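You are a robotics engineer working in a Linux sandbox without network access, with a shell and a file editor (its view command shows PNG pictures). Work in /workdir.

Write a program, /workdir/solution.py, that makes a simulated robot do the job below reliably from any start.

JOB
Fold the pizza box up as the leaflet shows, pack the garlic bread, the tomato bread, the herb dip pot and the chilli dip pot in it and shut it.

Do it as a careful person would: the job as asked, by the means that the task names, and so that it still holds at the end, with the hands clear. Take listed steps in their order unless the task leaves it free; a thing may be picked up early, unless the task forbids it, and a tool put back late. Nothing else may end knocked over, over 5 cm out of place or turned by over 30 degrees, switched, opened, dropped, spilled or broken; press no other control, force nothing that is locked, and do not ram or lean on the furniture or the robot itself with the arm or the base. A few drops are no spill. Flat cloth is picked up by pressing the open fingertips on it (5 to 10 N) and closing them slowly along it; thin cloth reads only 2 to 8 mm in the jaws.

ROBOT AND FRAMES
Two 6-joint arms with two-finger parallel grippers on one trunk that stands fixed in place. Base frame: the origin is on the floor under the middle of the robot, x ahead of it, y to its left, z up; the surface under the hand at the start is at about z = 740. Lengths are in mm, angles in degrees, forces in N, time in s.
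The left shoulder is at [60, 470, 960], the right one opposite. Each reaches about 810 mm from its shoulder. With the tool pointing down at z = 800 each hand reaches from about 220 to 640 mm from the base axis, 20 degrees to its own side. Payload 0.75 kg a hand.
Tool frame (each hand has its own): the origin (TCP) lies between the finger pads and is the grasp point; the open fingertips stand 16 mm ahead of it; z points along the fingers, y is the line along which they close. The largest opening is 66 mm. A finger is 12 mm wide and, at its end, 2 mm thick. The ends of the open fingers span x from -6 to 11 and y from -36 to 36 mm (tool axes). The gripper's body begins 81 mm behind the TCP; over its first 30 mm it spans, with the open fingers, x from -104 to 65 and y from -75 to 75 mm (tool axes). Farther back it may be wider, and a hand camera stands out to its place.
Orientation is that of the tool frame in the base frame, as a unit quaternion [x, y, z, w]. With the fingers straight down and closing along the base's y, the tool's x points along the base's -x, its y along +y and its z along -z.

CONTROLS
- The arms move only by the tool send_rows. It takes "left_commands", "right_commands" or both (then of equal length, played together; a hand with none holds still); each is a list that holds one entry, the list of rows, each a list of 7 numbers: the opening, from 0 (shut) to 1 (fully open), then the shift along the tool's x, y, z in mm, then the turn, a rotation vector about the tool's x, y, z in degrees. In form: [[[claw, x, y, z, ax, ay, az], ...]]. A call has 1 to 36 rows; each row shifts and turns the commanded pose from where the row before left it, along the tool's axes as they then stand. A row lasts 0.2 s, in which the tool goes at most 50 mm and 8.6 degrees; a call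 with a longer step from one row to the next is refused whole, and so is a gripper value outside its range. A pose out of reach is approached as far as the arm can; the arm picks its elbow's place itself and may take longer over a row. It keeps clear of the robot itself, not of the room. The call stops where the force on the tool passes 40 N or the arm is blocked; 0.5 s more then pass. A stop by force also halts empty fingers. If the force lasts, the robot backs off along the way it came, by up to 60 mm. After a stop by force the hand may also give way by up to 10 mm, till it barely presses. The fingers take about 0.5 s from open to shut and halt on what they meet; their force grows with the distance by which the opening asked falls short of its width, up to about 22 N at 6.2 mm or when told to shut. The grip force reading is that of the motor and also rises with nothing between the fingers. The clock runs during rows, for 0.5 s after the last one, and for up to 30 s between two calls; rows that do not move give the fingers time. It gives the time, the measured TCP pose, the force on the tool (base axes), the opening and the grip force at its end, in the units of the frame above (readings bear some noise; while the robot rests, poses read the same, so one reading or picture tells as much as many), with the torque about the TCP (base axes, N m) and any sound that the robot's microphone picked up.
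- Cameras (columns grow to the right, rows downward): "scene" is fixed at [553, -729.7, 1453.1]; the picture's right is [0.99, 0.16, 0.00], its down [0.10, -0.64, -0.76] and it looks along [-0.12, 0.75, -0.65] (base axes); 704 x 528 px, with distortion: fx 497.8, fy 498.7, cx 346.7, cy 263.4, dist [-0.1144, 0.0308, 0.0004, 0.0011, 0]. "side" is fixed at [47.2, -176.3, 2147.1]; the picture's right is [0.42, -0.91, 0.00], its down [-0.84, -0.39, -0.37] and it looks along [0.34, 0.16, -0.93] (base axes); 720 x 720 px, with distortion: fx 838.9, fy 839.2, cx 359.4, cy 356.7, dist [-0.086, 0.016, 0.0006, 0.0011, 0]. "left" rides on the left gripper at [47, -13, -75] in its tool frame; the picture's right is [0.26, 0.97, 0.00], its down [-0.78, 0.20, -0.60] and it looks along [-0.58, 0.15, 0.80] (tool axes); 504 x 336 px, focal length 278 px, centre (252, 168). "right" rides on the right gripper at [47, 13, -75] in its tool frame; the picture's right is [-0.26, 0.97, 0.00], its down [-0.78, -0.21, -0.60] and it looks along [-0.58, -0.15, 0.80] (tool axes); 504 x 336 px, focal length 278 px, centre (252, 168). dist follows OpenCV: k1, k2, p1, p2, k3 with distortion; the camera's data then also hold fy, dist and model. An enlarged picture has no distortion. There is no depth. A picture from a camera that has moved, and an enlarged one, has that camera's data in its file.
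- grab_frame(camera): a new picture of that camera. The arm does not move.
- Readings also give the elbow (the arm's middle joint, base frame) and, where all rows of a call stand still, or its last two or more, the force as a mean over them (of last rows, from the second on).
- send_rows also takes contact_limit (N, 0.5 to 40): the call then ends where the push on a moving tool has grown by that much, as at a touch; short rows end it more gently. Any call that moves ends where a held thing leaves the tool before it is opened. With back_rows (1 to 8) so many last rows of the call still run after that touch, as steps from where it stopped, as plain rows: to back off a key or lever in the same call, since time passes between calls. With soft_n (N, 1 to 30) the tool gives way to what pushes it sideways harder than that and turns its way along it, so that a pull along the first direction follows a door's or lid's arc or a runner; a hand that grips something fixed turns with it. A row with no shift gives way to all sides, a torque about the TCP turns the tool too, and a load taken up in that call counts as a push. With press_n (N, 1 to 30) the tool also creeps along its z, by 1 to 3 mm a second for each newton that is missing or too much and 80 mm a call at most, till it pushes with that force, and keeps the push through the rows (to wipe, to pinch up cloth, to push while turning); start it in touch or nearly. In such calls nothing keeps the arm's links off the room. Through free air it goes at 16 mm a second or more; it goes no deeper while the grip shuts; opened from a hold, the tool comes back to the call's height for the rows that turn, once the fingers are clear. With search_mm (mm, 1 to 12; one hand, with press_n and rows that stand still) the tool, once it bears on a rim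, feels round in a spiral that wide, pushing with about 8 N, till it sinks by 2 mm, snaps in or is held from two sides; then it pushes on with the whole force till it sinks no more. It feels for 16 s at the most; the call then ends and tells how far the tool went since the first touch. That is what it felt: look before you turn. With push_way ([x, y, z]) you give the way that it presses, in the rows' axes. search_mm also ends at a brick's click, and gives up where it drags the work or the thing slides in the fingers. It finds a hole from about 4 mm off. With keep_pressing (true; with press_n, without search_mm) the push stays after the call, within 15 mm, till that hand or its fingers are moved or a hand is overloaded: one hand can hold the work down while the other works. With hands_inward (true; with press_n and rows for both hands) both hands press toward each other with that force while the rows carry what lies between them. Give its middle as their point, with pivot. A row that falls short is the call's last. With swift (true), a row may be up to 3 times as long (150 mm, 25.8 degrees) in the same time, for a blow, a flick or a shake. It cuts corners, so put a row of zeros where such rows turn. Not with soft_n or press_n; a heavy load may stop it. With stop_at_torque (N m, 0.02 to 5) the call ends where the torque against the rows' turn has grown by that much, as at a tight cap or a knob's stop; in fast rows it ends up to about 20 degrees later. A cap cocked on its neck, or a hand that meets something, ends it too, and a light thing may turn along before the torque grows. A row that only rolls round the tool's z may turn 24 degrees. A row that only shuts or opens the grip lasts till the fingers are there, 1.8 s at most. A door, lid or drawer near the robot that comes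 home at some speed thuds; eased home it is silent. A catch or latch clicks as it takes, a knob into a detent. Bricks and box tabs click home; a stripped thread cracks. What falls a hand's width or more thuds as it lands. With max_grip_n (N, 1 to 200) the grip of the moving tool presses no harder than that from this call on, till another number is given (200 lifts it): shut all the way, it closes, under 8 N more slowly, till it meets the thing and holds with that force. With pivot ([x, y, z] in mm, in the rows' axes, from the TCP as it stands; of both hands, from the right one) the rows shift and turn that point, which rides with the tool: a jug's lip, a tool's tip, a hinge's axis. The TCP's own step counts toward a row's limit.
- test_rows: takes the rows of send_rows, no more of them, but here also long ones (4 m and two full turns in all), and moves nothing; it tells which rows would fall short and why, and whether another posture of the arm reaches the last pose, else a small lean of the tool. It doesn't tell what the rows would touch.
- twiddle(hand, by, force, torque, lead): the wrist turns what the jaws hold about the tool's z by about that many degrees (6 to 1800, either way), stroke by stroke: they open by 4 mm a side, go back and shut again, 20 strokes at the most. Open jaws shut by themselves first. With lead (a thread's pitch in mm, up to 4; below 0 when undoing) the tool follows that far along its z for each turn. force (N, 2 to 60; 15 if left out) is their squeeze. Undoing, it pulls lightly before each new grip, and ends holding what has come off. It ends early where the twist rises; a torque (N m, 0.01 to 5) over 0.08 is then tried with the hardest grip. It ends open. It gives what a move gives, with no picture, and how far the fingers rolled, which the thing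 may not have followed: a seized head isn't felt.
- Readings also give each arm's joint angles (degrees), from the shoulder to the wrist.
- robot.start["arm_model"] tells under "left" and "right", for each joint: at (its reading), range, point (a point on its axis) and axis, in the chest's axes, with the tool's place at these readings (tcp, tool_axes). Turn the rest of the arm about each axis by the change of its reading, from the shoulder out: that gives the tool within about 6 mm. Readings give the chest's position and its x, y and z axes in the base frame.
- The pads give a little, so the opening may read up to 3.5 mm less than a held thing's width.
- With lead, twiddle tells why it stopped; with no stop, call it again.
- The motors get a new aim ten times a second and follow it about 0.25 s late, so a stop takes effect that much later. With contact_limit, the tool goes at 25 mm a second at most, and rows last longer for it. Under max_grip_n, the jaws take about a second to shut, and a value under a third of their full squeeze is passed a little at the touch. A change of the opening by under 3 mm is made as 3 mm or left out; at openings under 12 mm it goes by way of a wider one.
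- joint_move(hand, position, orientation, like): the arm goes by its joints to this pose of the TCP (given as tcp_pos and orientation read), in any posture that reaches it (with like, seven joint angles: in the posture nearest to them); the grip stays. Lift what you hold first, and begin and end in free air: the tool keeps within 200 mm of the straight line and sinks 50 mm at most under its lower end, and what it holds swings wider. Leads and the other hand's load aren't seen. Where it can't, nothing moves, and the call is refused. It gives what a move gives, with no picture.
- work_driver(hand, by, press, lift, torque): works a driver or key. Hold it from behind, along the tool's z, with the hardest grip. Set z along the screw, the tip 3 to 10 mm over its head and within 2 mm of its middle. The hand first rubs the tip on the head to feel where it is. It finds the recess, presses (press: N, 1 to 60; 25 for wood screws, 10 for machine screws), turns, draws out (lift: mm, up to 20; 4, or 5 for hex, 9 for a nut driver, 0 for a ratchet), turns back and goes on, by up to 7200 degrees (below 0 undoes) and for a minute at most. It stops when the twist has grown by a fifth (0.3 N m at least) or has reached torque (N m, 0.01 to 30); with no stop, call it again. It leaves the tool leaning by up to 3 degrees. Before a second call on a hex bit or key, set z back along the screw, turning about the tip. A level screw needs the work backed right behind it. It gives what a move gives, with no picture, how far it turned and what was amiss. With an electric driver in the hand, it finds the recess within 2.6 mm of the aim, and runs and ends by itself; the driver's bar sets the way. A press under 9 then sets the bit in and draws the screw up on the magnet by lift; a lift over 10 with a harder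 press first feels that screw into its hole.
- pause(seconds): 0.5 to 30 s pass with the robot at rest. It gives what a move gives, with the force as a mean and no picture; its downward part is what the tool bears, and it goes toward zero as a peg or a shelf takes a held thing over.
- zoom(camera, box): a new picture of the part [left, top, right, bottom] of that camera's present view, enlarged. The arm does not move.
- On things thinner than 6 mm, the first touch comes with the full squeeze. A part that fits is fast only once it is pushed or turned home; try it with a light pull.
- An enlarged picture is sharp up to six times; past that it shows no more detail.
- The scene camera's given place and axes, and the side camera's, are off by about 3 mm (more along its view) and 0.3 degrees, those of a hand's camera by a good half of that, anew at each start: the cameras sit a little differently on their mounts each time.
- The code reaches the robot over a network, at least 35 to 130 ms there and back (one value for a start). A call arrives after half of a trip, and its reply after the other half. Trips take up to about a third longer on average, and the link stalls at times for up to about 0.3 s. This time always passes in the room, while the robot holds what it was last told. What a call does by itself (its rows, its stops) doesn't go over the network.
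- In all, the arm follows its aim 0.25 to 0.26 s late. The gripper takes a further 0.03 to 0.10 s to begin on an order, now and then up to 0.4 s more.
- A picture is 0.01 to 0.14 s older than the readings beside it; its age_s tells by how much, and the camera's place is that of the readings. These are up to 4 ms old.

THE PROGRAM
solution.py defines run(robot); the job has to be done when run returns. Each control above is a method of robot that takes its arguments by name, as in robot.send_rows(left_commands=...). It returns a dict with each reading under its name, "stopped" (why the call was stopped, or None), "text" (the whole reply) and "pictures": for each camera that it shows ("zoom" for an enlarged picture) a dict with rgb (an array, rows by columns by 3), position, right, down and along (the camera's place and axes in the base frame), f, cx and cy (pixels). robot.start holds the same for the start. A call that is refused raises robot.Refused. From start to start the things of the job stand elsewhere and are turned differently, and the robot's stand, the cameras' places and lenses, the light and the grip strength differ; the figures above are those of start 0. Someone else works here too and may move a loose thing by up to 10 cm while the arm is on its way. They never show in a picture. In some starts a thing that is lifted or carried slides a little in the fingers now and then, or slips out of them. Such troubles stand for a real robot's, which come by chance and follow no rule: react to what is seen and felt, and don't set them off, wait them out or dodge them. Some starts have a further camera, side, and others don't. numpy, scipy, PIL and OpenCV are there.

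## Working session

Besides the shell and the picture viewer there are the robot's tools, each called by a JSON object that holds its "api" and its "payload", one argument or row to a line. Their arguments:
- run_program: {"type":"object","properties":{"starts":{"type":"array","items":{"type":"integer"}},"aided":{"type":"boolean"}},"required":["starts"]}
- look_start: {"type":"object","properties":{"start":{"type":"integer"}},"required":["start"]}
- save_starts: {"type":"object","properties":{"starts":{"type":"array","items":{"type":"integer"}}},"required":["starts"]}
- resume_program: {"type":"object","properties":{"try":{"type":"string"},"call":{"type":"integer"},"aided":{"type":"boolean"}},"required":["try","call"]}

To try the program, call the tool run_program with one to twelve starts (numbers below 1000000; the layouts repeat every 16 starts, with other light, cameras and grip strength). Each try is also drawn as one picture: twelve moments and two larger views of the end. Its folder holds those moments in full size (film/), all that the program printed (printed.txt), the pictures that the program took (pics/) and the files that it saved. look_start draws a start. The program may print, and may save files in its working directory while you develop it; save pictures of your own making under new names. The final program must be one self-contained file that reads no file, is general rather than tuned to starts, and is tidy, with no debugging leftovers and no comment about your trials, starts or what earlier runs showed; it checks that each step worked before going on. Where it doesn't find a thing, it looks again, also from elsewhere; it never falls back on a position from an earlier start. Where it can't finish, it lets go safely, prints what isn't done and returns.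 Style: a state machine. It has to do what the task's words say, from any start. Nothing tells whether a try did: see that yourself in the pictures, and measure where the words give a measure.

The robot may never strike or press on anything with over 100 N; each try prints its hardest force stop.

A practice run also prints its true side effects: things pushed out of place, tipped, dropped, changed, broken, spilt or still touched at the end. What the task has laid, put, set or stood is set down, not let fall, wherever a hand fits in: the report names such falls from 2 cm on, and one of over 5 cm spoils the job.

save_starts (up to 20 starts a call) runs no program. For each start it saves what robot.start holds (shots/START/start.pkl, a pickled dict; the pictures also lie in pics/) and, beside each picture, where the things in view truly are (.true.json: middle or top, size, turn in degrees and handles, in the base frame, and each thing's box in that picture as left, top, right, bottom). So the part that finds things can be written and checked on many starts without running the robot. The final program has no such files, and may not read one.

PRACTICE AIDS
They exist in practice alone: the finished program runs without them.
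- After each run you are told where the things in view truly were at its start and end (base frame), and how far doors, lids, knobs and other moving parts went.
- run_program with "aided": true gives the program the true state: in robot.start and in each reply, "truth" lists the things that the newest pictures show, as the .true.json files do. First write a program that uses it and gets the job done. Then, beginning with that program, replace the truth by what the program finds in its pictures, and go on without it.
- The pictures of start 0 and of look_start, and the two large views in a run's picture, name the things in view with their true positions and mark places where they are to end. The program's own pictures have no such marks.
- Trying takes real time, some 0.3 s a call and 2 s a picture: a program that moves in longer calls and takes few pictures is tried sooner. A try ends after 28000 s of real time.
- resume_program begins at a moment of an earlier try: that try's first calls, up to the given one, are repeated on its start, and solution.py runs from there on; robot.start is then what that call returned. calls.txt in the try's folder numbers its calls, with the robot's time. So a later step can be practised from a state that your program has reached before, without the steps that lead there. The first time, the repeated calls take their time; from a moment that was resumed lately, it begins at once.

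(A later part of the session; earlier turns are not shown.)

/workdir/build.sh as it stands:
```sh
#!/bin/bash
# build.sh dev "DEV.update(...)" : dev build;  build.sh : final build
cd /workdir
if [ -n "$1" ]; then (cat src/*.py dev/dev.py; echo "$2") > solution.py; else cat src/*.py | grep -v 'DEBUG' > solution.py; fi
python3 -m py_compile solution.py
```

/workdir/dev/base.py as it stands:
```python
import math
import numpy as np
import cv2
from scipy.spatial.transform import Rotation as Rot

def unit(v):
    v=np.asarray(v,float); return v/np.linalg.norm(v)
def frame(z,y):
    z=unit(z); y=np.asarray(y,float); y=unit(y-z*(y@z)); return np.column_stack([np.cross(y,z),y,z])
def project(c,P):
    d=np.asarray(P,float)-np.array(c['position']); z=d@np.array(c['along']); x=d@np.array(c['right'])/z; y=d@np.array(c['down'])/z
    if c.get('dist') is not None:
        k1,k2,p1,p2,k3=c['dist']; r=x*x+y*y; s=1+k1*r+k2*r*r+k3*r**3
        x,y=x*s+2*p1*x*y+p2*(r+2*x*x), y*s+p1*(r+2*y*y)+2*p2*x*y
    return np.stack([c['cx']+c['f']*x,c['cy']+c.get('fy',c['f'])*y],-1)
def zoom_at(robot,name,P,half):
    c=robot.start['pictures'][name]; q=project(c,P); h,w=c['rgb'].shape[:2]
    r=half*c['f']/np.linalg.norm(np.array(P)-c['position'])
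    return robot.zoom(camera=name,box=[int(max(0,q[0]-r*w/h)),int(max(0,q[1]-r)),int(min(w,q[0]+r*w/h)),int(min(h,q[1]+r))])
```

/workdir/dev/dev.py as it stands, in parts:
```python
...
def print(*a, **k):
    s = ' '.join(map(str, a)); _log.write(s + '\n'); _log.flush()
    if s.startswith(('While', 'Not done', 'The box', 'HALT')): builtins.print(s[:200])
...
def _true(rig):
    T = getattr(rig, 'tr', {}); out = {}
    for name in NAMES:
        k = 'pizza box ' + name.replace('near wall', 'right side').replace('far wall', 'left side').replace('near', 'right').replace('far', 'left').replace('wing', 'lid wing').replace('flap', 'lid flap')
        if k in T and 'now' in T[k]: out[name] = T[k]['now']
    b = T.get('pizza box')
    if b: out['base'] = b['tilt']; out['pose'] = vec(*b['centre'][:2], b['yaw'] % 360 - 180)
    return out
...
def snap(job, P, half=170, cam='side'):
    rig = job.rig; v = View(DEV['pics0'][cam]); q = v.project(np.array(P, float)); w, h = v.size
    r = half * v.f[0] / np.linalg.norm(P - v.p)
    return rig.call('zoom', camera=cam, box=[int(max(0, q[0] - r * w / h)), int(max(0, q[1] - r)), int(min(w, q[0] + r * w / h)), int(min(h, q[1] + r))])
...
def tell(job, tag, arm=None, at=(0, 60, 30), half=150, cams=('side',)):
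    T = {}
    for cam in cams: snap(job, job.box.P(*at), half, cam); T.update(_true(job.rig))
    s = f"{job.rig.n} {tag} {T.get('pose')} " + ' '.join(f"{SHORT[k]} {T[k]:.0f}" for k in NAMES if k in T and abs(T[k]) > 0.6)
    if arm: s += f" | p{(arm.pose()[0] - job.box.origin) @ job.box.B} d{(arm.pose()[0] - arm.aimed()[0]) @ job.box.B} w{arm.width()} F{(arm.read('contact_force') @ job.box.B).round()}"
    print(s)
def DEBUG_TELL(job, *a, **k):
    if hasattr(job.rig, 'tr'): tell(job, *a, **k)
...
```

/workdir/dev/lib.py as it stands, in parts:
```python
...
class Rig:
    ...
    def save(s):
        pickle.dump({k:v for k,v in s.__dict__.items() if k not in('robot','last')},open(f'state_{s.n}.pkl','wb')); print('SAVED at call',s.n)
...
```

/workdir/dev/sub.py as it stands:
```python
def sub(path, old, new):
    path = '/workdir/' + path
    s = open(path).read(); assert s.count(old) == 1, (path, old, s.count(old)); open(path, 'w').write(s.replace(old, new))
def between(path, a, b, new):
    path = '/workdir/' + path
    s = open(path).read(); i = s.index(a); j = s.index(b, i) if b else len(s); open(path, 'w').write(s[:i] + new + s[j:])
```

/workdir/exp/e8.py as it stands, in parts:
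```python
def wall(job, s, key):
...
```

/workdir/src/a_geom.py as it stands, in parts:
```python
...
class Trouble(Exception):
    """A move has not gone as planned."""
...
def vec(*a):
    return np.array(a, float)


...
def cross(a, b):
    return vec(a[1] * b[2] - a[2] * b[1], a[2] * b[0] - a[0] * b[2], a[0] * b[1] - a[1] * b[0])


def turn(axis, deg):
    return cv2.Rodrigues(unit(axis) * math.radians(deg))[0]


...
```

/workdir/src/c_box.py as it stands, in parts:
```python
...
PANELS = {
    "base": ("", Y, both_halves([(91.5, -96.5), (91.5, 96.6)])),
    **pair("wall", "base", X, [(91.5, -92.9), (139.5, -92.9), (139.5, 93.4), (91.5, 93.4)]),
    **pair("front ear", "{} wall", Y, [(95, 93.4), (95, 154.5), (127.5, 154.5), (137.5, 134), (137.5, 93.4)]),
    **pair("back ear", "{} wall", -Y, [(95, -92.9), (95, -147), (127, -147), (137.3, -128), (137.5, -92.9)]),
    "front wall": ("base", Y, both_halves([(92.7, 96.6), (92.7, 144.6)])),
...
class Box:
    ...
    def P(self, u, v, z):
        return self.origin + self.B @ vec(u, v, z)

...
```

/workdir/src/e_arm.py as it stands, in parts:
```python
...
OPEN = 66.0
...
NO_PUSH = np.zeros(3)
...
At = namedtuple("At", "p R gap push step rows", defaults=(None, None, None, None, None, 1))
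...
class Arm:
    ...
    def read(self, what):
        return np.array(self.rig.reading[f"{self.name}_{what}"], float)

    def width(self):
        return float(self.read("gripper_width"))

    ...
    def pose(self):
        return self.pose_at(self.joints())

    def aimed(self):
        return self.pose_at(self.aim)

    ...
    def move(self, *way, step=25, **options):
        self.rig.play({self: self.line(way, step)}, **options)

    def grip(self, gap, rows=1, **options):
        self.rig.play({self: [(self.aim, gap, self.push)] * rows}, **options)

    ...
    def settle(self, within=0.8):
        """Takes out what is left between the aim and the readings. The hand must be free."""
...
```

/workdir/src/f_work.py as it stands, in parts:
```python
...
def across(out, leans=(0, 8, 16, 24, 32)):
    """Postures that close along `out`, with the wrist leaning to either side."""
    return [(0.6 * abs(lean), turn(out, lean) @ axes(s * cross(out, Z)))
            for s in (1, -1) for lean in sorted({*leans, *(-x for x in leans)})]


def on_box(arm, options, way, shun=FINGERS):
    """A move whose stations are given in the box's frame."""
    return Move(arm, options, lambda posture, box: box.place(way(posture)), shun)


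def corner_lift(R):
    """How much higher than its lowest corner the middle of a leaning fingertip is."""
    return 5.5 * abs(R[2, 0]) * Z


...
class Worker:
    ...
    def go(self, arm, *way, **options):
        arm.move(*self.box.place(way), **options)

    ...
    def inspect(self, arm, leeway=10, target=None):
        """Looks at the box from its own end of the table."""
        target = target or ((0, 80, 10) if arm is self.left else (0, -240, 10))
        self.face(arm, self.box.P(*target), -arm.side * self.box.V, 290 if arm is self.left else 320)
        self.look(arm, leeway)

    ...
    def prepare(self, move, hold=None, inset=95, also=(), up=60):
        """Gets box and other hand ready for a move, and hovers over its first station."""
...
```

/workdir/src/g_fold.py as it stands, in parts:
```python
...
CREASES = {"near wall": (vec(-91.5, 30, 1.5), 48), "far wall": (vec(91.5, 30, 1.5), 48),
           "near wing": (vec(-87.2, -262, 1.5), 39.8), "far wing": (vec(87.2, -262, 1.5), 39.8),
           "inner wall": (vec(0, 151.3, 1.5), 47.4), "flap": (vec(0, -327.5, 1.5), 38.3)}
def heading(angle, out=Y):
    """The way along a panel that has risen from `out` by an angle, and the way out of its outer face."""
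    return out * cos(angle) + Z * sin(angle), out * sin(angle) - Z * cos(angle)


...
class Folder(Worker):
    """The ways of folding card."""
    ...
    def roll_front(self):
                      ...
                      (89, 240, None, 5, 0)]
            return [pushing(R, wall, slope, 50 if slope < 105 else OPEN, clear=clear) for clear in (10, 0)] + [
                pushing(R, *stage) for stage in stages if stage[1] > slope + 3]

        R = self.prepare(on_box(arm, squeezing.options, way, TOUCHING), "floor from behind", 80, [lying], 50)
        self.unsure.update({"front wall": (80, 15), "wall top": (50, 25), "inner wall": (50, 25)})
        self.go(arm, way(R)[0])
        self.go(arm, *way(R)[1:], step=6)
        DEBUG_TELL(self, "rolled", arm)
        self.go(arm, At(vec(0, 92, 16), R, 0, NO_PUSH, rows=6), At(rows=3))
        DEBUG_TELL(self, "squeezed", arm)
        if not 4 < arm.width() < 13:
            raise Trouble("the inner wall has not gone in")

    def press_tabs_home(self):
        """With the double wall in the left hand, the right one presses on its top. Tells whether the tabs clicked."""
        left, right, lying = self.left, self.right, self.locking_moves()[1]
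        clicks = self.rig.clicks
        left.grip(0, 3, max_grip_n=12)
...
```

View /workdir/runs/072_start3/film.png

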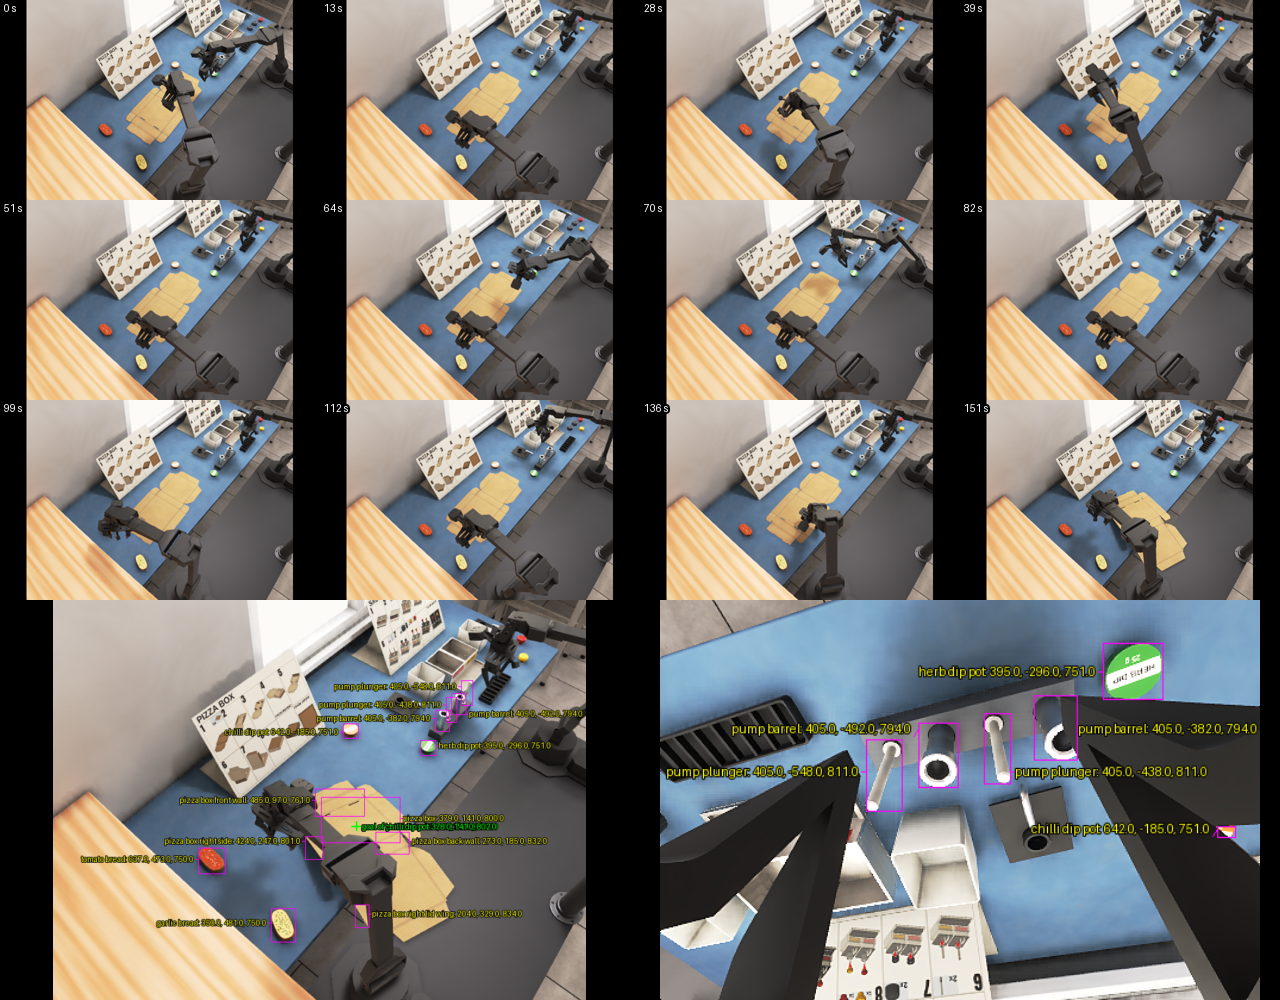

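```bash
cd /workdir && ls runs/072_start3/film runs/072_start3/pics | tail -30; sed -n 60,82p runs/072_start3/calls.txt | cut -c1-260
```

```text
047_right.json
047_right.png
049_right.json
049_right.png
052_right.json
052_right.png
054_right.json
054_right.png
058_left.json
058_left.png
061_left.json
061_left.png
063_left.json
063_left.png
066_left.json
066_left.png
070_right.json
070_right.png
072_right.json
072_right.png
075_right.json
075_right.png
079_left.json
079_left.png
097_left.json
097_left.png
098_zoom.json
098_zoom.png
099_zoom.json
099_zoom.png
60 114.8 s send_rows
61 124.8 s send_rows
62 124.8 s grab_frame
63 125.7 s send_rows
64 126.8 s send_rows
65 127.7 s send_rows
66 128.5 s send_rows
67 129.2 s send_rows
68 130.8 s send_rows
69 136.3 s send_rows
70 137.1 s send_rows
71 137.9 s send_rows
72 138.9 s send_rows
73 140.0 s send_rows
74 141.2 s send_rows
75 142.7 s send_rows
76 144.1 s send_rows
77 150.7 s send_rows
78 150.7 s grab_frame
79 151.2 s zoom
80 151.3 s zoom
```

```bash
cd /workdir && ls runs/072_start3/film; python3 -c "
from PIL import Image
import glob
fs=['runs/072_start3/pics/079_left.png','runs/072_start3/pics/097_left.png','runs/072_start3/pics/098_zoom.png','runs/072_start3/pics/099_zoom.png']
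ims=[Image.open(f).convert('RGB').resize((640,480)) for f in fs]
W=Image.new('RGB',(1280,960))
for i,im in enumerate(ims): W.paste(im,(640*(i%2),480*(i//2)))
W.save('/tmp/a.png')"
```

```text
00_0s.png
01_13s.png
02_28s.png
03_39s.png
04_51s.png
05_64s.png
06_70s.png
07_82s.png
08_99s.png
09_112s.png
10_136s.png
11_151s.png
```

View /tmp/a.png

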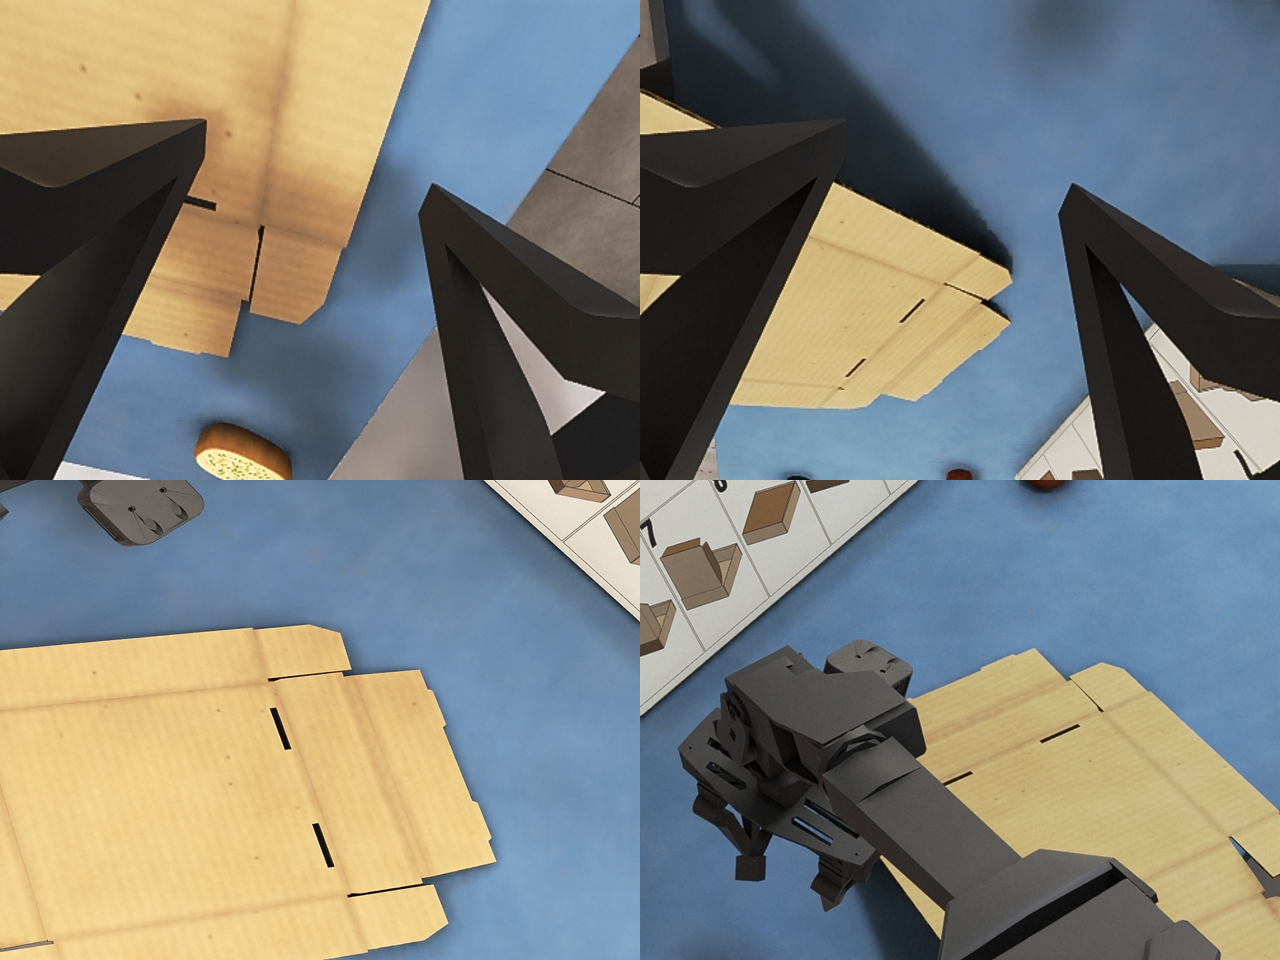

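```bash
cd /workdir && grep -n -A1 "^   w [0-9.]* [0-9.]* [0-9.]* " runs/*/log.txt | grep -v "^--" | cut -c1-170 | sed 's/look [0-9]* . [0-9./]* \[[^]]*\] err \[[^]]*\]//' | paste - - | awk '{$1=$1};1' | cut -c1-150; grep -n "def pry" -A32 exp/lib.py | head -80; ls exp
```

```text
runs/068_start0/log.txt:10: w 58.8 58.5 57.7 48.4 47.3 47.3 runs/068_start0/log.txt-11- WT 6/5 IW 14/14
runs/071_start0/log.txt:14: w 60.5 60.2 59.1 50.4 44.8 44.8 runs/071_start0/log.txt-15- nW 14/15
runs/071_start0/log.txt:33: w 56.6 56.3 55.4 52.1 17.4 17.4 runs/071_start0/log.txt-34- fW 20
runs/071_start3/log.txt:11: w 60.2 59.8 58.4 56.0 51.1 51.1 runs/071_start3/log.txt-12- STOP 75 stopped in row 2 (left hand): the held thing left the 
runs/071_start3/log.txt:30: w 61.2 60.9 59.8 57.7 40.9 40.9 runs/071_start3/log.txt-31- fW 25 nFE 0/-13
runs/071_start6/log.txt:19: w 61.2 60.7 59.6 51.7 44.6 44.6 runs/071_start6/log.txt-20- nW 14/15
runs/071_start6/log.txt:47: w 60.7 60.3 59.2 58.9 57.8 34.9 0.0 0.0 runs/071_start6/log.txt-48- fW 7/8 nFE 0/-12
runs/071_start6/log.txt:52: w 60.1 59.6 58.0 53.6 47.5 47.5 runs/071_start6/log.txt-53- fW 19/20 nFE 0/-12
runs/072_start0/log.txt:14: w 58.8 58.5 57.4 48.4 44.8 44.8 runs/072_start0/log.txt-15- nW 18/19
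runs/072_start0/log.txt:30: w 60.2 59.9 58.8 51.5 runs/072_start0/log.txt-31- fW 15
runs/072_start0/log.txt:78: w 59.9 59.6 56.3 52.4 47.6 47.6 runs/072_start0/log.txt-79- WT 6/4 IW 10/11
runs/072_start3/log.txt:11: w 60.9 60.5 59.1 40.9 15.7 15.7 runs/072_start3/log.txt-12- tip 0/19 nW 40/6 BW 0/-20
runs/072_start6/log.txt:19: w 63.4 62.8 61.6 56.0 44.5 44.5 runs/072_start6/log.txt-20- nW 22/22
runs/072_start6/log.txt:36: w 59.9 59.6 58.5 23.8 23.8 runs/072_start6/log.txt-37- fW 11/11
runs/072_start6/log.txt:41: w 58.7 58.1 56.5 52.2 43.9 43.9 runs/072_start6/log.txt-42- fW 30/28
runs/072_start6/log.txt:80: w 59.9 59.6 58.7 51.7 48.4 48.4 runs/072_start6/log.txt-81- WT 6/7 IW 11/9
32:def pry(job, arm, edge, out, R, roll=40, N=11, P=18, swing=2.0, tilt=2.2):
33-    ax = np.cross(out, Z)
34-    R = turn(ax, -tilt) @ R
35-    p0 = edge - out * 30 + Z * (1.9 + 5.5 * abs(R[2, 0]))
36-    arm.swing_to(p0 + 60 * Z, R, 66)
37-    arm.move(At(p0 + 6 * Z)); arm.settle()
38-    arm.move(At(p0, step=4), At(push=-P * Z)); m = arm.read('wrist_torque') @ ax
39-    arm.grip(46, rows=1, max_grip_n=N)
40-    w = float(arm.read('gripper_width')); piv = p0 - out * w / 2
41-    o = [f"pry M{m:.2f} -> M{arm.read('wrist_torque') @ ax:.2f} w{w} f{arm.read('finger_force')} F{arm.read('contact_force')[2]:.0f}"]
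42-    for a0, a1 in ((0, roll / 2), (roll / 2, roll)):
43-        arm.move(*[At(piv + turn(ax, a) @ (p0 - piv), turn(ax, a) @ R) for a in np.linspace(a0, a1, 4)[1:]], swing=swing)
44-        o.append(f"| w{arm.read('gripper_width')} f{arm.read('finger_force')} F{arm.read('contact_force')[2]:.0f}")
45-    print(*o)
46-    arm.move(At(push=-8*Z), At(gap=66, rows=2), max_grip_n=200)
47-    p, R = arm.pose_at(arm.aim)
48-    arm.move(At(push=NO_PUSH), At(p - R[:, 2] * 25 + 30 * Z))
49-def push_over(job, arm, f, hinge, out, L, R, start, end, gap=66, r_end=32):
50-    off = -np.sign(R[:,1] @ out) * R[:,1] * (gap / 2 + .5)
51-    def pt(r, a, t=1.5): return hinge + out * (r * cos(a) + t * sin(a)) + Z * (r * sin(a) - t * cos(a))
52-    sink = min(14, L * sin(start) - 5)
53-    arm.swing_to(pt(L + 10, start) + off + 50 * Z, R, gap)
54-    way = [At(pt(L, start) + 10 * out + off - sink * Z), At(pt(L, start) + off - sink * Z)]
55-    for a in np.linspace(start, 80, 6)[1:]:
56-        way.append(At(pt(L - 3, a) + off - sink * Z))
57-    for a in np.linspace(90, end, 8):
58-        way.append(At(pt(r_end, a, 1.5 + 2 * max(0, -cos(a))) + off))
59-    arm.move(*way)
60-    look(job.rig, hinge, 130, 'side'); show(arm, f'at{end}', f)
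61-    arm.move(*[At(pt(r_end + 3, a) + off) for a in np.linspace(end, 70, 6)[1:]], At(pt(r_end + 50, 75) + off))
62-    f = Fr(*look(job.rig, hinge, 130, 'side')); show(arm, 'off', f)
63-    return f
64-def ease(arm, q):
--
113:def pry2(arm, hinge, out, L, N=12, top=44, log=None):
114-    n = Nut(arm, hinge - out * (62 - L), out, top=top)
115-    p, R = n.pose(-2.6, 66)
116-    arm.swing_to(p + 60 * Z, R, 66); arm.move(At(p + 6 * Z)); arm.settle()
117-    arm.move(At(p, step=4), At(push=-n.P * Z)); o = [n.st()]
118-    arm.grip(0, max_grip_n=N); o.append(n.st())
119-    for fi in (2, 8, 18, 30, top):
120-        arm.move(At(*n.pose(fi, n.w()))); o.append(f"w{n.w():.0f}")
121-    print(*o, n.st(), log and log(), sep=' | ')
122-    arm.move(At(gap=66, push=-8 * Z, rows=3), max_grip_n=200)
123-    p, R = arm.pose_at(arm.aim)
124-    arm.move(At(push=NO_PUSH), At(p + 12 * out + 20 * Z), At(p + 12 * out + 60 * Z))
125-def over(arm, hinge, out, L, start, end, log=None, F=4, depth=12):
126-    def pt(a):
127-        r = L * cos(a) * out + L * sin(a) * Z - depth * Z if a <= 90 else (L - depth) * (cos(a) * out + sin(a) * Z) + 3 * (sin(a) * out - cos(a) * Z)
128-        return hinge + vec(r[0], r[1], max(r[2], 2)) - 33.5 * out
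129-    def force(a): return F * a / 180 * (-sin(a) * out + cos(a) * Z) - 3 * np.clip((80 - a) / 30, 0, 1) * (cos(a) * out + sin(a) * Z)
130-    R = choose(arm, across(out), lambda R: [(pt(start) + 10 * out, R), (pt(90), R), (pt(end), R)])
131-    arm.swing_to(pt(start) + 8 * out + 60 * Z, R, 66); arm.move(At(pt(start) + 8 * out)); arm.settle()
132-    arm.move(At(pt(start), step=4), At(push=force(start)))
133-    last = start
134-    for stop in (60, 90, 120, 150, end):
135-        arm.move(*[At(pt(a), push=force(a)) for a in np.linspace(last, stop, 5)[1:]]); last = stop
136-        d = arm.pose()[0] - pt(stop); Fm = arm.read('contact_force')
137-        print(stop, f"miss({d @ out:.0f},{d[2]:.0f}) F({Fm @ out:.0f},{Fm[2]:.0f})", log and log())
138-    arm.move(At(push=-15 * Z, rows=3)); print('pressed', log and log())
139-    arm.move(At(push=NO_PUSH), *[At(pt(a)) for a in np.linspace(end, 90, 5)[1:]], At(pt(90) + 15 * out + 40 * Z)); print('off', log and log())
140-def clamp(arm, hinge, out, L, start, top, log=None, deep=26, back=0, place=None, during=None):
141-    ax = np.cross(out, Z)
142-    def edge(a): return hinge + out * (L * cos(a) + 1.5 * sin(a)) + Z * (L * sin(a) - 1.5 * cos(a))
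143-    d = min(deep, edge(start)[2] - hinge[2] - 6.5)
144-    def w(a): return d * cos(a) / sin(a) + 3 / sin(a)
145-    def mid(a): return edge(a) - out * w(a) / 2 - d * Z
e1.py
e10.py
e11.py
e12.py
e13.py
e14.py
e15.py
e16.py
e17.py
e18.py
e19.py
e2.py
e20.py
e21.py
e22.py
e23.py
e24.py
e25.py
e26.py
e27.py
e28.py
e29.py
e3.py
e30.py
e31.py
e32.py
e33.py
e34.py
e35.py
e36.py
e37.py
e4.py
e40.py
e5.py
e6.py
e7.py
e8.py
e9.py
lib.py
x1.py
x2.py
```

```bash
cd /workdir && cat exp/x1.py | head -40; cat > exp/x3.py <<'EOF'
def pry_x(job, arm, name, hold, N, P, H, rolls=(8, 18, 24, 30, 37, 44)):
    (crease, length), out = CREASES[name], PANELS[name][1]
    def lever(R, roll, width):
        T = turn(cross(out, Z), roll)
        return At(crease + (length - 61.5) * out + 1.5 * Z + corner_lift(R) + T @ out * width / 2, T @ R)
    R = job.prepare(on_box(arm, across(out), lambda R: [lever(R, -2.6, OPEN), lever(R, 22, 58), lever(R, 44, 40)]), hold)
    start = lever(R, -2.6, OPEN)
    job.go(arm, At(start.p + 6 * Z)); arm.settle()
    job.go(arm, start._replace(step=4), At(push=-P * Z))
    job.unsure[name] = (20, 10); roll = 0
    def st(tag):
        snap(job, job.box.P(*crease), 120, 'side'); T = _true(job.rig)
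        if name not in T: snap(job, job.box.P(*crease), 120, 'scene'); T = _true(job.rig)
        o = job.box.B @ out; d = arm.pose()[0] - arm.aimed()[0]; F = arm.read('contact_force')
        print(f"   {job.rig.n} {tag} w{arm.width():.1f} f{arm.read('finger_force')} ang {T.get(name, -99):.0f} tip {T.get('base', -99):.0f} box {((T['pose'] - job.box.state[:3])[:2] @ o[:2]) if 'pose' in T else -99:.0f} d({d @ o:.0f},{d[2]:.0f}) F({F @ o:.0f},{F[2]:.0f})")
    print('PRY', name, hold, N, P, H); st('down')
    with suppress(Stopped):
        arm.grip(0, max_grip_n=N)
        job.go(arm, lever(R, 2, arm.width())._replace(push=-P * Z - H * out)); st('2')
        for roll in rolls:
            job.go(arm, lever(R, roll, arm.width())); st(roll)
            if arm.width() < 30: break
    arm.gap = arm.width() + 2
    job.go(arm, lever(R, roll, OPEN)._replace(gap=OPEN, push=-5 * Z, rows=5), max_grip_n=200); st('open')
    p = arm.aimed()[0] + 12 * job.box.B @ out
    arm.move(At(push=NO_PUSH), At(p + 20 * Z), At(p + 60 * Z)); st('up')
    job.inspect(arm, 25)
EOF
./build.sh dev "$(cat exp/x3.py)
def ex(job):
    pry_x(job, job.left, 'near wall', None, 12, 22, 0)
    pry_x(job, job.left, 'far wall', None, 8, 22, 0)
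    pry_x(job, job.left, 'inner wall', None, 8, 20, 3)
    pry_x(job, job.right, 'near wing', None, 6, 20, 0)
DEV.update(exp=ex, resume=('072_start3', 60))"
```

```text
def pushing(R, wall, slope, gap=None, force=0, clear=0, r=33):
    if slope <= 105:
        tip = on_inner_wall(wall, slope, 47.7, 1.5) + vec(0, 9 + clear, -12)
    else:
        slack = 4 * max(sin(slope), 0) + 3 * np.clip((230 - slope) / 40, 0, 1)
        tip = on_inner_wall(wall, slope, r, 2.5) + (slack + clear) * Y
    gap = gap or min(OPEN, (98.5 + 25 * cos(wall) - tip[1]) / cos(15))
    return At(tip + heading(-15)[0] * gap / 2, turn(X, -15) @ R, gap, -force * heading(slope)[1])
def exp(self):
    arm = self.left; R = axes(X)
    first = pushing(R, self.box['front wall'], 74, 50, 0, 10)
    self.swing(arm, self.box.place([first._replace(p=first.p + 50 * Z)])[0]); self.go(arm, first)
    tell(self, 'start', arm)
    for st in [(49, 74, 50), (65, 85, 50, 1), (75, 105, 50, 1), (80, 120, 60, 2), (80, 135, 66, 2), (80, 150, 66, 2), (80, 165, 66, 3), (80, 180, 66, 4), (80, 195, 56, 4), (80, 210, None, 5), (83, 225, None, 5), (88, 240, None, 5)]:
        self.go(arm, pushing(R, *st), step=6)
        if st[1] >= 120: tell(self, st, arm)
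DEV.update(exp=exp, resume=('068_start0', 288))
```

{"api": "resume_program", "payload": {
  "try": "072_start3",
  "call": 60,
  "aided": true
}}

```text
start 3: the program crashed; ended at 137 s after 19 calls; force stops 1, the hardest at 40 N; side effects: none; picture: runs/073_start3/film.png
truly, at the start (base frame, mm): pizza box middle [485.0, 182.0, 741.0], turned -176.0 degrees; garlic bread middle [350.0, 481.0, 750.0], turned -114.0 degrees; pizza box inside top [486.0, 181.0, 743.0], turned -176.0 degrees; tomato bread middle [637.0, 473.0, 750.0], turned -93.0 degrees; herb dip pot middle [395.0, -296.0, 751.0], turned -83.0 degrees; chilli dip pot middle [642.0, -185.0, 751.0], turned -112.0 degrees; pizza box right lid wing middle [396.0, -64.0, 741.0], turned to 0.0 degrees (shut 90.0, open 0.0); pizza box right back ear middle [378.0, 54.0, 741.0], turned to 0.0 degrees (shut 90.0, open 0.0); pizza box lid middle [502.0, -54.0, 741.0], turned to 0.0 degrees (shut 90.0, open 0.0); pizza box lid flap middle [509.0, -164.0, 741.0], turned to 0.0 degrees (shut 90.0, open 0.0); pizza box back wall middle [494.0, 62.0, 741.0], turned to -0.0 degrees (shut 90.0, open 0.0); pizza box right front ear middle [362.0, 296.0, 741.0], turned to -0.0 degrees (shut 90.0, open 0.0); pizza box right side middle [370.0, 174.0, 741.0], turned to 0.0 degrees (shut 90.0, open 0.0); pizza box left lid wing middle [607.0, -49.0, 741.0], turned to 0.0 degrees (shut 90.0, open 0.0); pizza box front wall middle [477.0, 303.0, 741.0], turned to -0.0 degrees (shut 90.0, open 0.0); pizza box wall top middle [475.0, 330.0, 741.0], turned to -0.0 degrees (shut 90.0, open 0.0)
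truly, at the end (base frame, mm): pizza box middle [485.0, 181.0, 741.0], turned -176.0 degrees; garlic bread middle [350.0, 481.0, 750.0], turned -114.0 degrees; pizza box inside top [485.0, 179.0, 743.0], turned -176.0 degrees; tomato bread middle [637.0, 473.0, 750.0], turned -93.0 degrees; herb dip pot middle [395.0, -296.0, 751.0], turned -83.0 degrees; chilli dip pot middle [642.0, -185.0, 751.0], turned -112.0 degrees; pizza box right side middle [369.0, 173.0, 742.0], turned to 0.5 degrees (shut 90.0, open 0.0); pizza box right front ear middle [361.0, 295.0, 742.0], turned to 0.3 degrees (shut 90.0, open 0.0); pizza box front wall middle [477.0, 301.0, 742.0], turned to 0.4 degrees (shut 90.0, open 0.0); pizza box right back ear middle [377.0, 53.0, 742.0], turned to 0.5 degrees (shut 90.0, open 0.0); pizza box wall top middle [475.0, 328.0, 742.0], turned to 0.0 degrees (shut 90.0, open 0.0); pizza box inner wall middle [473.0, 355.0, 742.0], turned to 0.0 degrees (shut 90.0, open 0.0); pizza box back wall middle [493.0, 60.0, 742.0], turned to 0.2 degrees (shut 90.0, open 0.0); pizza box left side middle [600.0, 188.0, 742.0], turned to 0.0 degrees (shut 90.0, open 0.0); pizza box left front ear middle [592.0, 310.0, 742.0], turned to 0.4 degrees (shut 90.0, open 0.0); pump barrel middle [405.0, -492.0, 794.0], turned -90.0 degrees
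truly, parts that move: pizza box right lid wing turns from 90 (shut) to 0 (open) degrees: 0 at the start, 0 to 0 on the way, 0 at the end; pizza box right back ear turns from 90 (shut) to 0 (open) degrees: 0 at the start, 0 to 0.5 on the way, 0.5 at the end; pizza box lid turns from 90 (shut) to 0 (open) degrees: 0 at the start, 0 to 0 on the way, 0 at the end; pizza box lid flap turns from 90 (shut) to 0 (open) degrees: 0 at the start, 0 to 0 on the way, 0 at the end; pizza box back wall turns from 90 (shut) to 0 (open) degrees: -0 at the start, -0 to 0.2 on the way, 0.2 at the end; pizza box right front ear turns from 90 (shut) to 0 (open) degrees: -0 at the start, -0 to 0.3 on the way, 0.3 at the end; pizza box right side turns from 90 (shut) to 0 (open) degrees: 0 at the start, 0 to 0.5 on the way, 0.5 at the end; pizza box left lid wing turns from 90 (shut) to 0 (open) degrees: 0 at the start, 0 to 0 on the way, 0 at the end
Traceback (most recent call last):
  File "solution.py", line 2070, in run
    try: _run(robot)
         ~~~~^^^^^^^
  File "solution.py", line 1943, in run
    state = DEBUG_START(job)
  File "solution.py", line 2045, in DEBUG_START
    if 'exp' in DEV: DEV['exp'](job); raise _Halt
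                     ~~~~~~~~~~^^^^^
  File "solution.py", line 2101, in ex
    pry_x(job, job.left, 'near wall', None, 12, 22, 0)
    ~~~~~^^^^^^^^^^^^^^^^^^^^^^^^^^^^^^^^^^^^^^^^^^^^^
  File "solution.py", line 2096, in pry_x
    job.go(arm, lever(R, roll, OPEN)._replace(gap=OPEN, push=-5 * Z, rows=5), max_grip_n=200); st('open')
    ~~~~~~^^^^^^^^^^^^^^^^^^^^^^^^^^^^^^^^^^^^^^^^^^^^^^^^^^^^^^^^^^^^^^^^^^^^^^^^^^^^^^^^^^^
  File "solution.py", line 1025, in go
    arm.move(*self.box.place(way), **options)
    ~~~~~~~~^^^^^^^^^^^^^^^^^^^^^^^^^^^^^^^^^
  File "solution.py", line 820, in move
    self.rig.play({self: self.line(way, step)}, **options)
    ~~~~~~~~~~~~~^^^^^^^^^^^^^^^^^^^^^^^^^^^^^^^^^^^^^^^^^
  File "solution.py", line 965, in play
    raise Stopped(stopped)
<run_path>.Stopped: stopped in row 4 (left hand): the force on the tool passed its limit at 40 N (the readings are from after the stop); the commanded pose is now the measured one
```

```bash
cd /workdir && cat $(ls -d runs/* | tail -1)/log.txt
```

```text
   posture left 11 0
  look 62 l 0.94/48 [487.2 183.9   4.1] err [2.2 1.9 0.1] 
PRY near wall None 12 22 0
   69 down w66.1 f0.1 ang 0 tip 0 box 1 d(2,-0) F(-1,29)
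   72 2 w49.0 f0.8 ang 0 tip 0 box 4 d(-3,-1) F(-1,20)
   74 8 w32.5 f0.1 ang 0 tip 0 box 6 d(-2,-1) F(-1,20)
   76 18 w15.7 f0.0 ang 0 tip 0 box 8 d(0,-2) F(0,21)
  STOP 77 stopped in row 4 (left hand): the force on the tool passed its limit at 40 N (the readings are from after the stop); the commanded pose is now the mea
Traceback (most recent call last):
  File "solution.py", line 2070, in run
    try: _run(robot)
         ~~~~^^^^^^^
  File "solution.py", line 1943, in run
    state = DEBUG_START(job)
  File "solution.py", line 2045, in DEBUG_START
    if 'exp' in DEV: DEV['exp'](job); raise _Halt
                     ~~~~~~~~~~^^^^^
  File "solution.py", line 2101, in ex
    pry_x(job, job.left, 'near wall', None, 12, 22, 0)
    ~~~~~^^^^^^^^^^^^^^^^^^^^^^^^^^^^^^^^^^^^^^^^^^^^^
  File "solution.py", line 2096, in pry_x
    job.go(arm, lever(R, roll, OPEN)._replace(gap=OPEN, push=-5 * Z, rows=5), max_grip_n=200); st('open')
    ~~~~~~^^^^^^^^^^^^^^^^^^^^^^^^^^^^^^^^^^^^^^^^^^^^^^^^^^^^^^^^^^^^^^^^^^^^^^^^^^^^^^^^^^^
  File "solution.py", line 1025, in go
    arm.move(*self.box.place(way), **options)
    ~~~~~~~~^^^^^^^^^^^^^^^^^^^^^^^^^^^^^^^^^
  File "solution.py", line 820, in move
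    self.rig.play({self: self.line(way, step)}, **options)
    ~~~~~~~~~~~~~^^^^^^^^^^^^^^^^^^^^^^^^^^^^^^^^^^^^^^^^^
  File "solution.py", line 965, in play
    raise Stopped(stopped)
<run_path>.Stopped: stopped in row 4 (left hand): the force on the tool passed its limit at 40 N (the readings are from after the stop); the commanded pose is now the measured one
```

```bash
cd /workdir && cat dev/sub.py && python3 - <<'EOF'
exec(open('dev/sub.py').read())
sub('src/g_fold.py', '''        DEBUG_TELL(self, "rolled", arm)
        self.go(arm, At(vec(0, 92, 16), R, 0, NO_PUSH, rows=6), At(rows=3))
        DEBUG_TELL(self, "squeezed", arm)
        if not 4 < arm.width() < 13:
            raise Trouble("the inner wall has not gone in")
''', '''        DEBUG_TELL(self, "rolled", arm)
        self.squeeze_front(R)

    def squeeze_front(self, R):
        arm = self.left
        self.go(arm, At(vec(0, 92, 16), R, 0, NO_PUSH, rows=6), At(rows=3))
        DEBUG_TELL(self, "squeezed", arm)
        if not 4 < arm.width() < 13:
            raise Trouble("the inner wall has not gone in")
''')
EOF
cat > exp/x4.py <<'EOF'
def squeeze_front(self, R):
    arm = self.left
    def about_top(tilt, width, z=15):
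        T = turn(X, -tilt)
        return At(vec(0, 98, 49) + T @ vec(0, -width / 2, z - 49), T @ R)
    tip = (arm.pose()[0] - self.box.origin) @ self.box.B - Y * arm.width() / 2
    gap = 44
    self.go(arm, At(tip + vec(0, 2, -2) + heading(14)[0] * gap / 2, turn(X, 14) @ R, gap, 4 * Y, rows=4))
    tell(self, 'tilted', arm)
    self.go(arm, about_top(-14, 26, 17)._replace(gap=0, push=3 * Y, rows=5), At(rows=3))
    tell(self, 'squeezed', arm)
    for tilt in (-9, -4, 0, 5, 0):
        self.go(arm, about_top(tilt, max(arm.width() - 3, 9), 17)._replace(rows=3), At(rows=2))
        tell(self, tilt, arm)
    raise _Halt
Folder.squeeze_front = squeeze_front
EOF
./build.sh dev "$(cat exp/x4.py)
DEV.update(resume=('072_start0', 335), max_trouble=0)"
```

```text
def sub(path, old, new):
    path = '/workdir/' + path
    s = open(path).read(); assert s.count(old) == 1, (path, old, s.count(old)); open(path, 'w').write(s.replace(old, new))
def between(path, a, b, new):
    path = '/workdir/' + path
    s = open(path).read(); i = s.index(a); j = s.index(b, i) if b else len(s); open(path, 'w').write(s[:i] + new + s[j:])
```

{"api": "resume_program", "payload": {
  "try": "072_start0",
  "call": 335,
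  "aided": true
}}

```text
start 0: the program ran to its end; ended at 773 s after 20 calls; force stops 1, the hardest at 40 N; side effects: pizza is still touched; pizza front is still touched; pizza inner is still touched; picture: runs/074_start0/film.png
truly, at the start (base frame, mm): pizza box middle [421.0, 93.0, 741.0], turned 170.0 degrees; garlic bread middle [545.0, 350.0, 750.0], turned -57.0 degrees; pizza box inside top [421.0, 91.0, 743.0], turned 170.0 degrees; tomato bread middle [670.0, 433.0, 750.0], turned -63.0 degrees; herb dip pot middle [491.0, -306.0, 751.0], turned -114.0 degrees; chilli dip pot middle [623.0, -308.0, 751.0], turned -76.0 degrees; pizza box right front ear middle [328.0, 233.0, 741.0], turned to -0.0 degrees (shut 90.0, open 0.0); pizza box front wall middle [441.0, 212.0, 741.0], turned to -0.0 degrees (shut 90.0, open 0.0); pizza box wall top middle [446.0, 239.0, 741.0], turned to -0.0 degrees (shut 90.0, open 0.0); pizza box inner wall middle [450.0, 265.0, 741.0], turned to 0.0 degrees (shut 90.0, open 0.0); pizza box right side middle [307.0, 112.0, 741.0], turned to 0.0 degrees (shut 90.0, open 0.0); pizza box lid middle [382.0, -140.0, 741.0], turned to 0.0 degrees (shut 90.0, open 0.0); pizza box right lid wing middle [277.0, -126.0, 741.0], turned to 0.0 degrees (shut 90.0, open 0.0); pizza box back wall middle [401.0, -26.0, 741.0], turned to -0.0 degrees (shut 90.0, open 0.0); pizza box right back ear middle [287.0, -7.0, 741.0], turned to 0.0 degrees (shut 90.0, open 0.0); pizza box lid flap middle [364.0, -250.0, 741.0], turned to 0.0 degrees (shut 90.0, open 0.0)
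truly, at the end (base frame, mm): pizza box middle [379.0, 109.0, 741.0], turned 178.0 degrees; garlic bread middle [545.0, 350.0, 750.0], turned -57.0 degrees; pizza box inside top [379.0, 107.0, 743.0], turned 178.0 degrees; tomato bread middle [670.0, 433.0, 750.0], turned -63.0 degrees; herb dip pot middle [491.0, -306.0, 751.0], turned -114.0 degrees; chilli dip pot middle [623.0, -308.0, 751.0], turned -76.0 degrees; pizza box wall top middle [382.0, 203.0, 790.0], turned to 77.5 degrees (shut 90.0, open 0.0); pizza box inner wall middle [382.0, 199.0, 767.0], turned to 102.9 degrees (shut 90.0, open 0.0); pizza box front wall middle [382.0, 206.0, 766.0], turned to 89.7 degrees (shut 90.0, open 0.0); pizza box back wall middle [375.0, -12.0, 742.0], turned to 0.2 degrees (shut 90.0, open 0.0); pizza box left front ear middle [445.0, 201.0, 766.0], turned to 89.6 degrees (shut 90.0, open 0.0); pizza box right front ear middle [319.0, 204.0, 766.0], turned to 89.6 degrees (shut 90.0, open 0.0); pizza box right back ear middle [311.0, 17.0, 766.0], turned to 88.5 degrees (shut 90.0, open 0.0); pizza box left back ear middle [441.0, 14.0, 766.0], turned to 89.5 degrees (shut 90.0, open 0.0); pizza box right side middle [287.0, 112.0, 766.0], turned to 88.6 degrees (shut 90.0, open 0.0); pizza box left side middle [471.0, 106.0, 766.0], turned to 88.6 degrees (shut 90.0, open 0.0)
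truly, parts that move: pizza box right front ear turns from 90 (shut) to 0 (open) degrees: -0 at the start, -32.1 to 155 on the way, 89.6 at the end; pizza box front wall turns from 90 (shut) to 0 (open) degrees: -0 at the start, -0.3 to 90.6 on the way, 89.7 at the end; pizza box wall top turns from 90 (shut) to 0 (open) degrees: -0 at the start, -0 to 96.6 on the way, 77.5 at the end; pizza box inner wall turns from 90 (shut) to 0 (open) degrees: 0 at the start, 0 to 108.8 on the way, 102.9 at the end; pizza box right side turns from 90 (shut) to 0 (open) degrees: 0 at the start, 0 to 147.7 on the way, 88.6 at the end; pizza box lid turns from 90 (shut) to 0 (open) degrees: 0 at the start, -0.2 to 0 on the way, -0.1 at the end; pizza box right lid wing turns from 90 (shut) to 0 (open) degrees: 0 at the start, 0 to 0.2 on the way, 0.2 at the end; pizza box back wall turns from 90 (shut) to 0 (open) degrees: -0 at the start, -0.2 to 0.4 on the way, 0.2 at the end
HALT
```

```bash
cd /workdir && cat $(ls -d runs/* | tail -1)/log.txt
```

```text
== lock_front @335 t=747 real=0
  look 337 l 1.00/27 [382.3 112.2  -1.3] err [ 3.3  3.2 -0.3] 
341 rolled [379. 109.  -2.] nW 90 fW 90 nFE 90 fFE 90 nBE 88 fBE 90 FW 88 WT 96 IW 54 | p[ 0.8 89.  20.6] d[0.8 3.9 1.2] w31.9 F[-0. -0.  4.]
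343 tilted [379. 109.  -1.] nW 90 fW 90 nFE 90 fFE 90 nBE 88 fBE 90 FW 89 WT 97 IW 57 | p[-1.5 96.6 25.1] d[-2.2  0.2  1.2] w45.4 F[-2. -2.  2.]
345 squeezed [379. 110.  -1.] nW 89 fW 89 nFE 92 fFE 92 nBE 88 fBE 90 FW 91 WT 88 IW 72 | p[-2.1 90.6 25.1] d[-2.1 -2.5 10.3] w22.4 F[-6.  3. 18.]
347 -9 [379. 109.  -2.] nW 89 fW 89 nFE 92 fFE 92 nBE 88 fBE 90 FW 91 WT 77 IW 89 | p[-1.8 91.5 25.8] d[-1.8 -2.  10. ] w16.8 F[-4. -2.  9.]
349 -4 [379. 109.  -2.] nW 88 fW 88 nFE 92 fFE 92 nBE 88 fBE 90 FW 90 WT 73 IW 96 | p[-1.2 92.  25.4] d[-1.2 -1.3  8.8] w14.3 F[-2. -1.  8.]
351 0 [379. 109.  -2.] nW 88 fW 88 nFE 91 fFE 91 nBE 88 fBE 90 FW 90 WT 70 IW 104 | p[-1.1 92.7 25.3] d[-1.1  0.3  8.3] w11.5 F[-4. -0.  8.]
353 5 [379. 109.  -2.] nW 88 fW 88 nFE 90 fFE 90 nBE 88 fBE 90 FW 90 WT 71 IW 109 | p[-0.7 94.2 24.8] d[-0.7  3.5  7.2] w9.0 F[-3.  1.  8.]
355 0 [379. 109.  -2.] nW 89 fW 89 nFE 90 fFE 90 nBE 88 fBE 90 FW 90 WT 78 IW 103 | p[-0.5 94.6 24.3] d[-0.5  1.1  7.3] w8.4 F[-6.  3. 13.]
HALT
```

```bash
cd /workdir && python3 - <<'EOF'
exec(open('dev/sub.py').read())
between('src/g_fold.py', '    def squeeze_front(self, R):', '    def press_tabs_home(self):', '''    def squeeze_front(self, R):
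        """Squeezes the double wall. The hand rolls meanwhile, which lifts the tabs over the floor to their slots."""
        arm = self.left

        def squeezing(tilt, width, rows=4):
            return At(vec(0, 98, 49) + turn(X, tilt) @ vec(0, -width / 2, -30), turn(X, tilt) @ R, 0, 3 * Y, rows=rows)

        for _ in range(3):
            gap = arm.width() + 12
            tip = vec(0, ((arm.pose()[0] - self.box.origin) @ self.box.V) - arm.width() / 2 + 2, 16)
            self.go(arm, At(tip + heading(14)[0] * gap / 2, turn(X, 14) @ R, gap, 4 * Y, rows=4))
            self.go(arm, squeezing(14, 26, 5), At(rows=2), squeezing(9, 19), squeezing(4, 14), squeezing(0, 11),
                    squeezing(-5, 9), At(rows=2), squeezing(0, 9)._replace(push=NO_PUSH), At(rows=2))
            DEBUG_TELL(self, "squeezed", arm)
            if 4 < arm.width() < 11:
                return
        raise Trouble("the inner wall has not gone in")

''')
EOF
./build.sh dev "DEV.update(resume=('072_start0', 335), max_trouble=0, until='fold_wings')"
```

```text
(no output)
```

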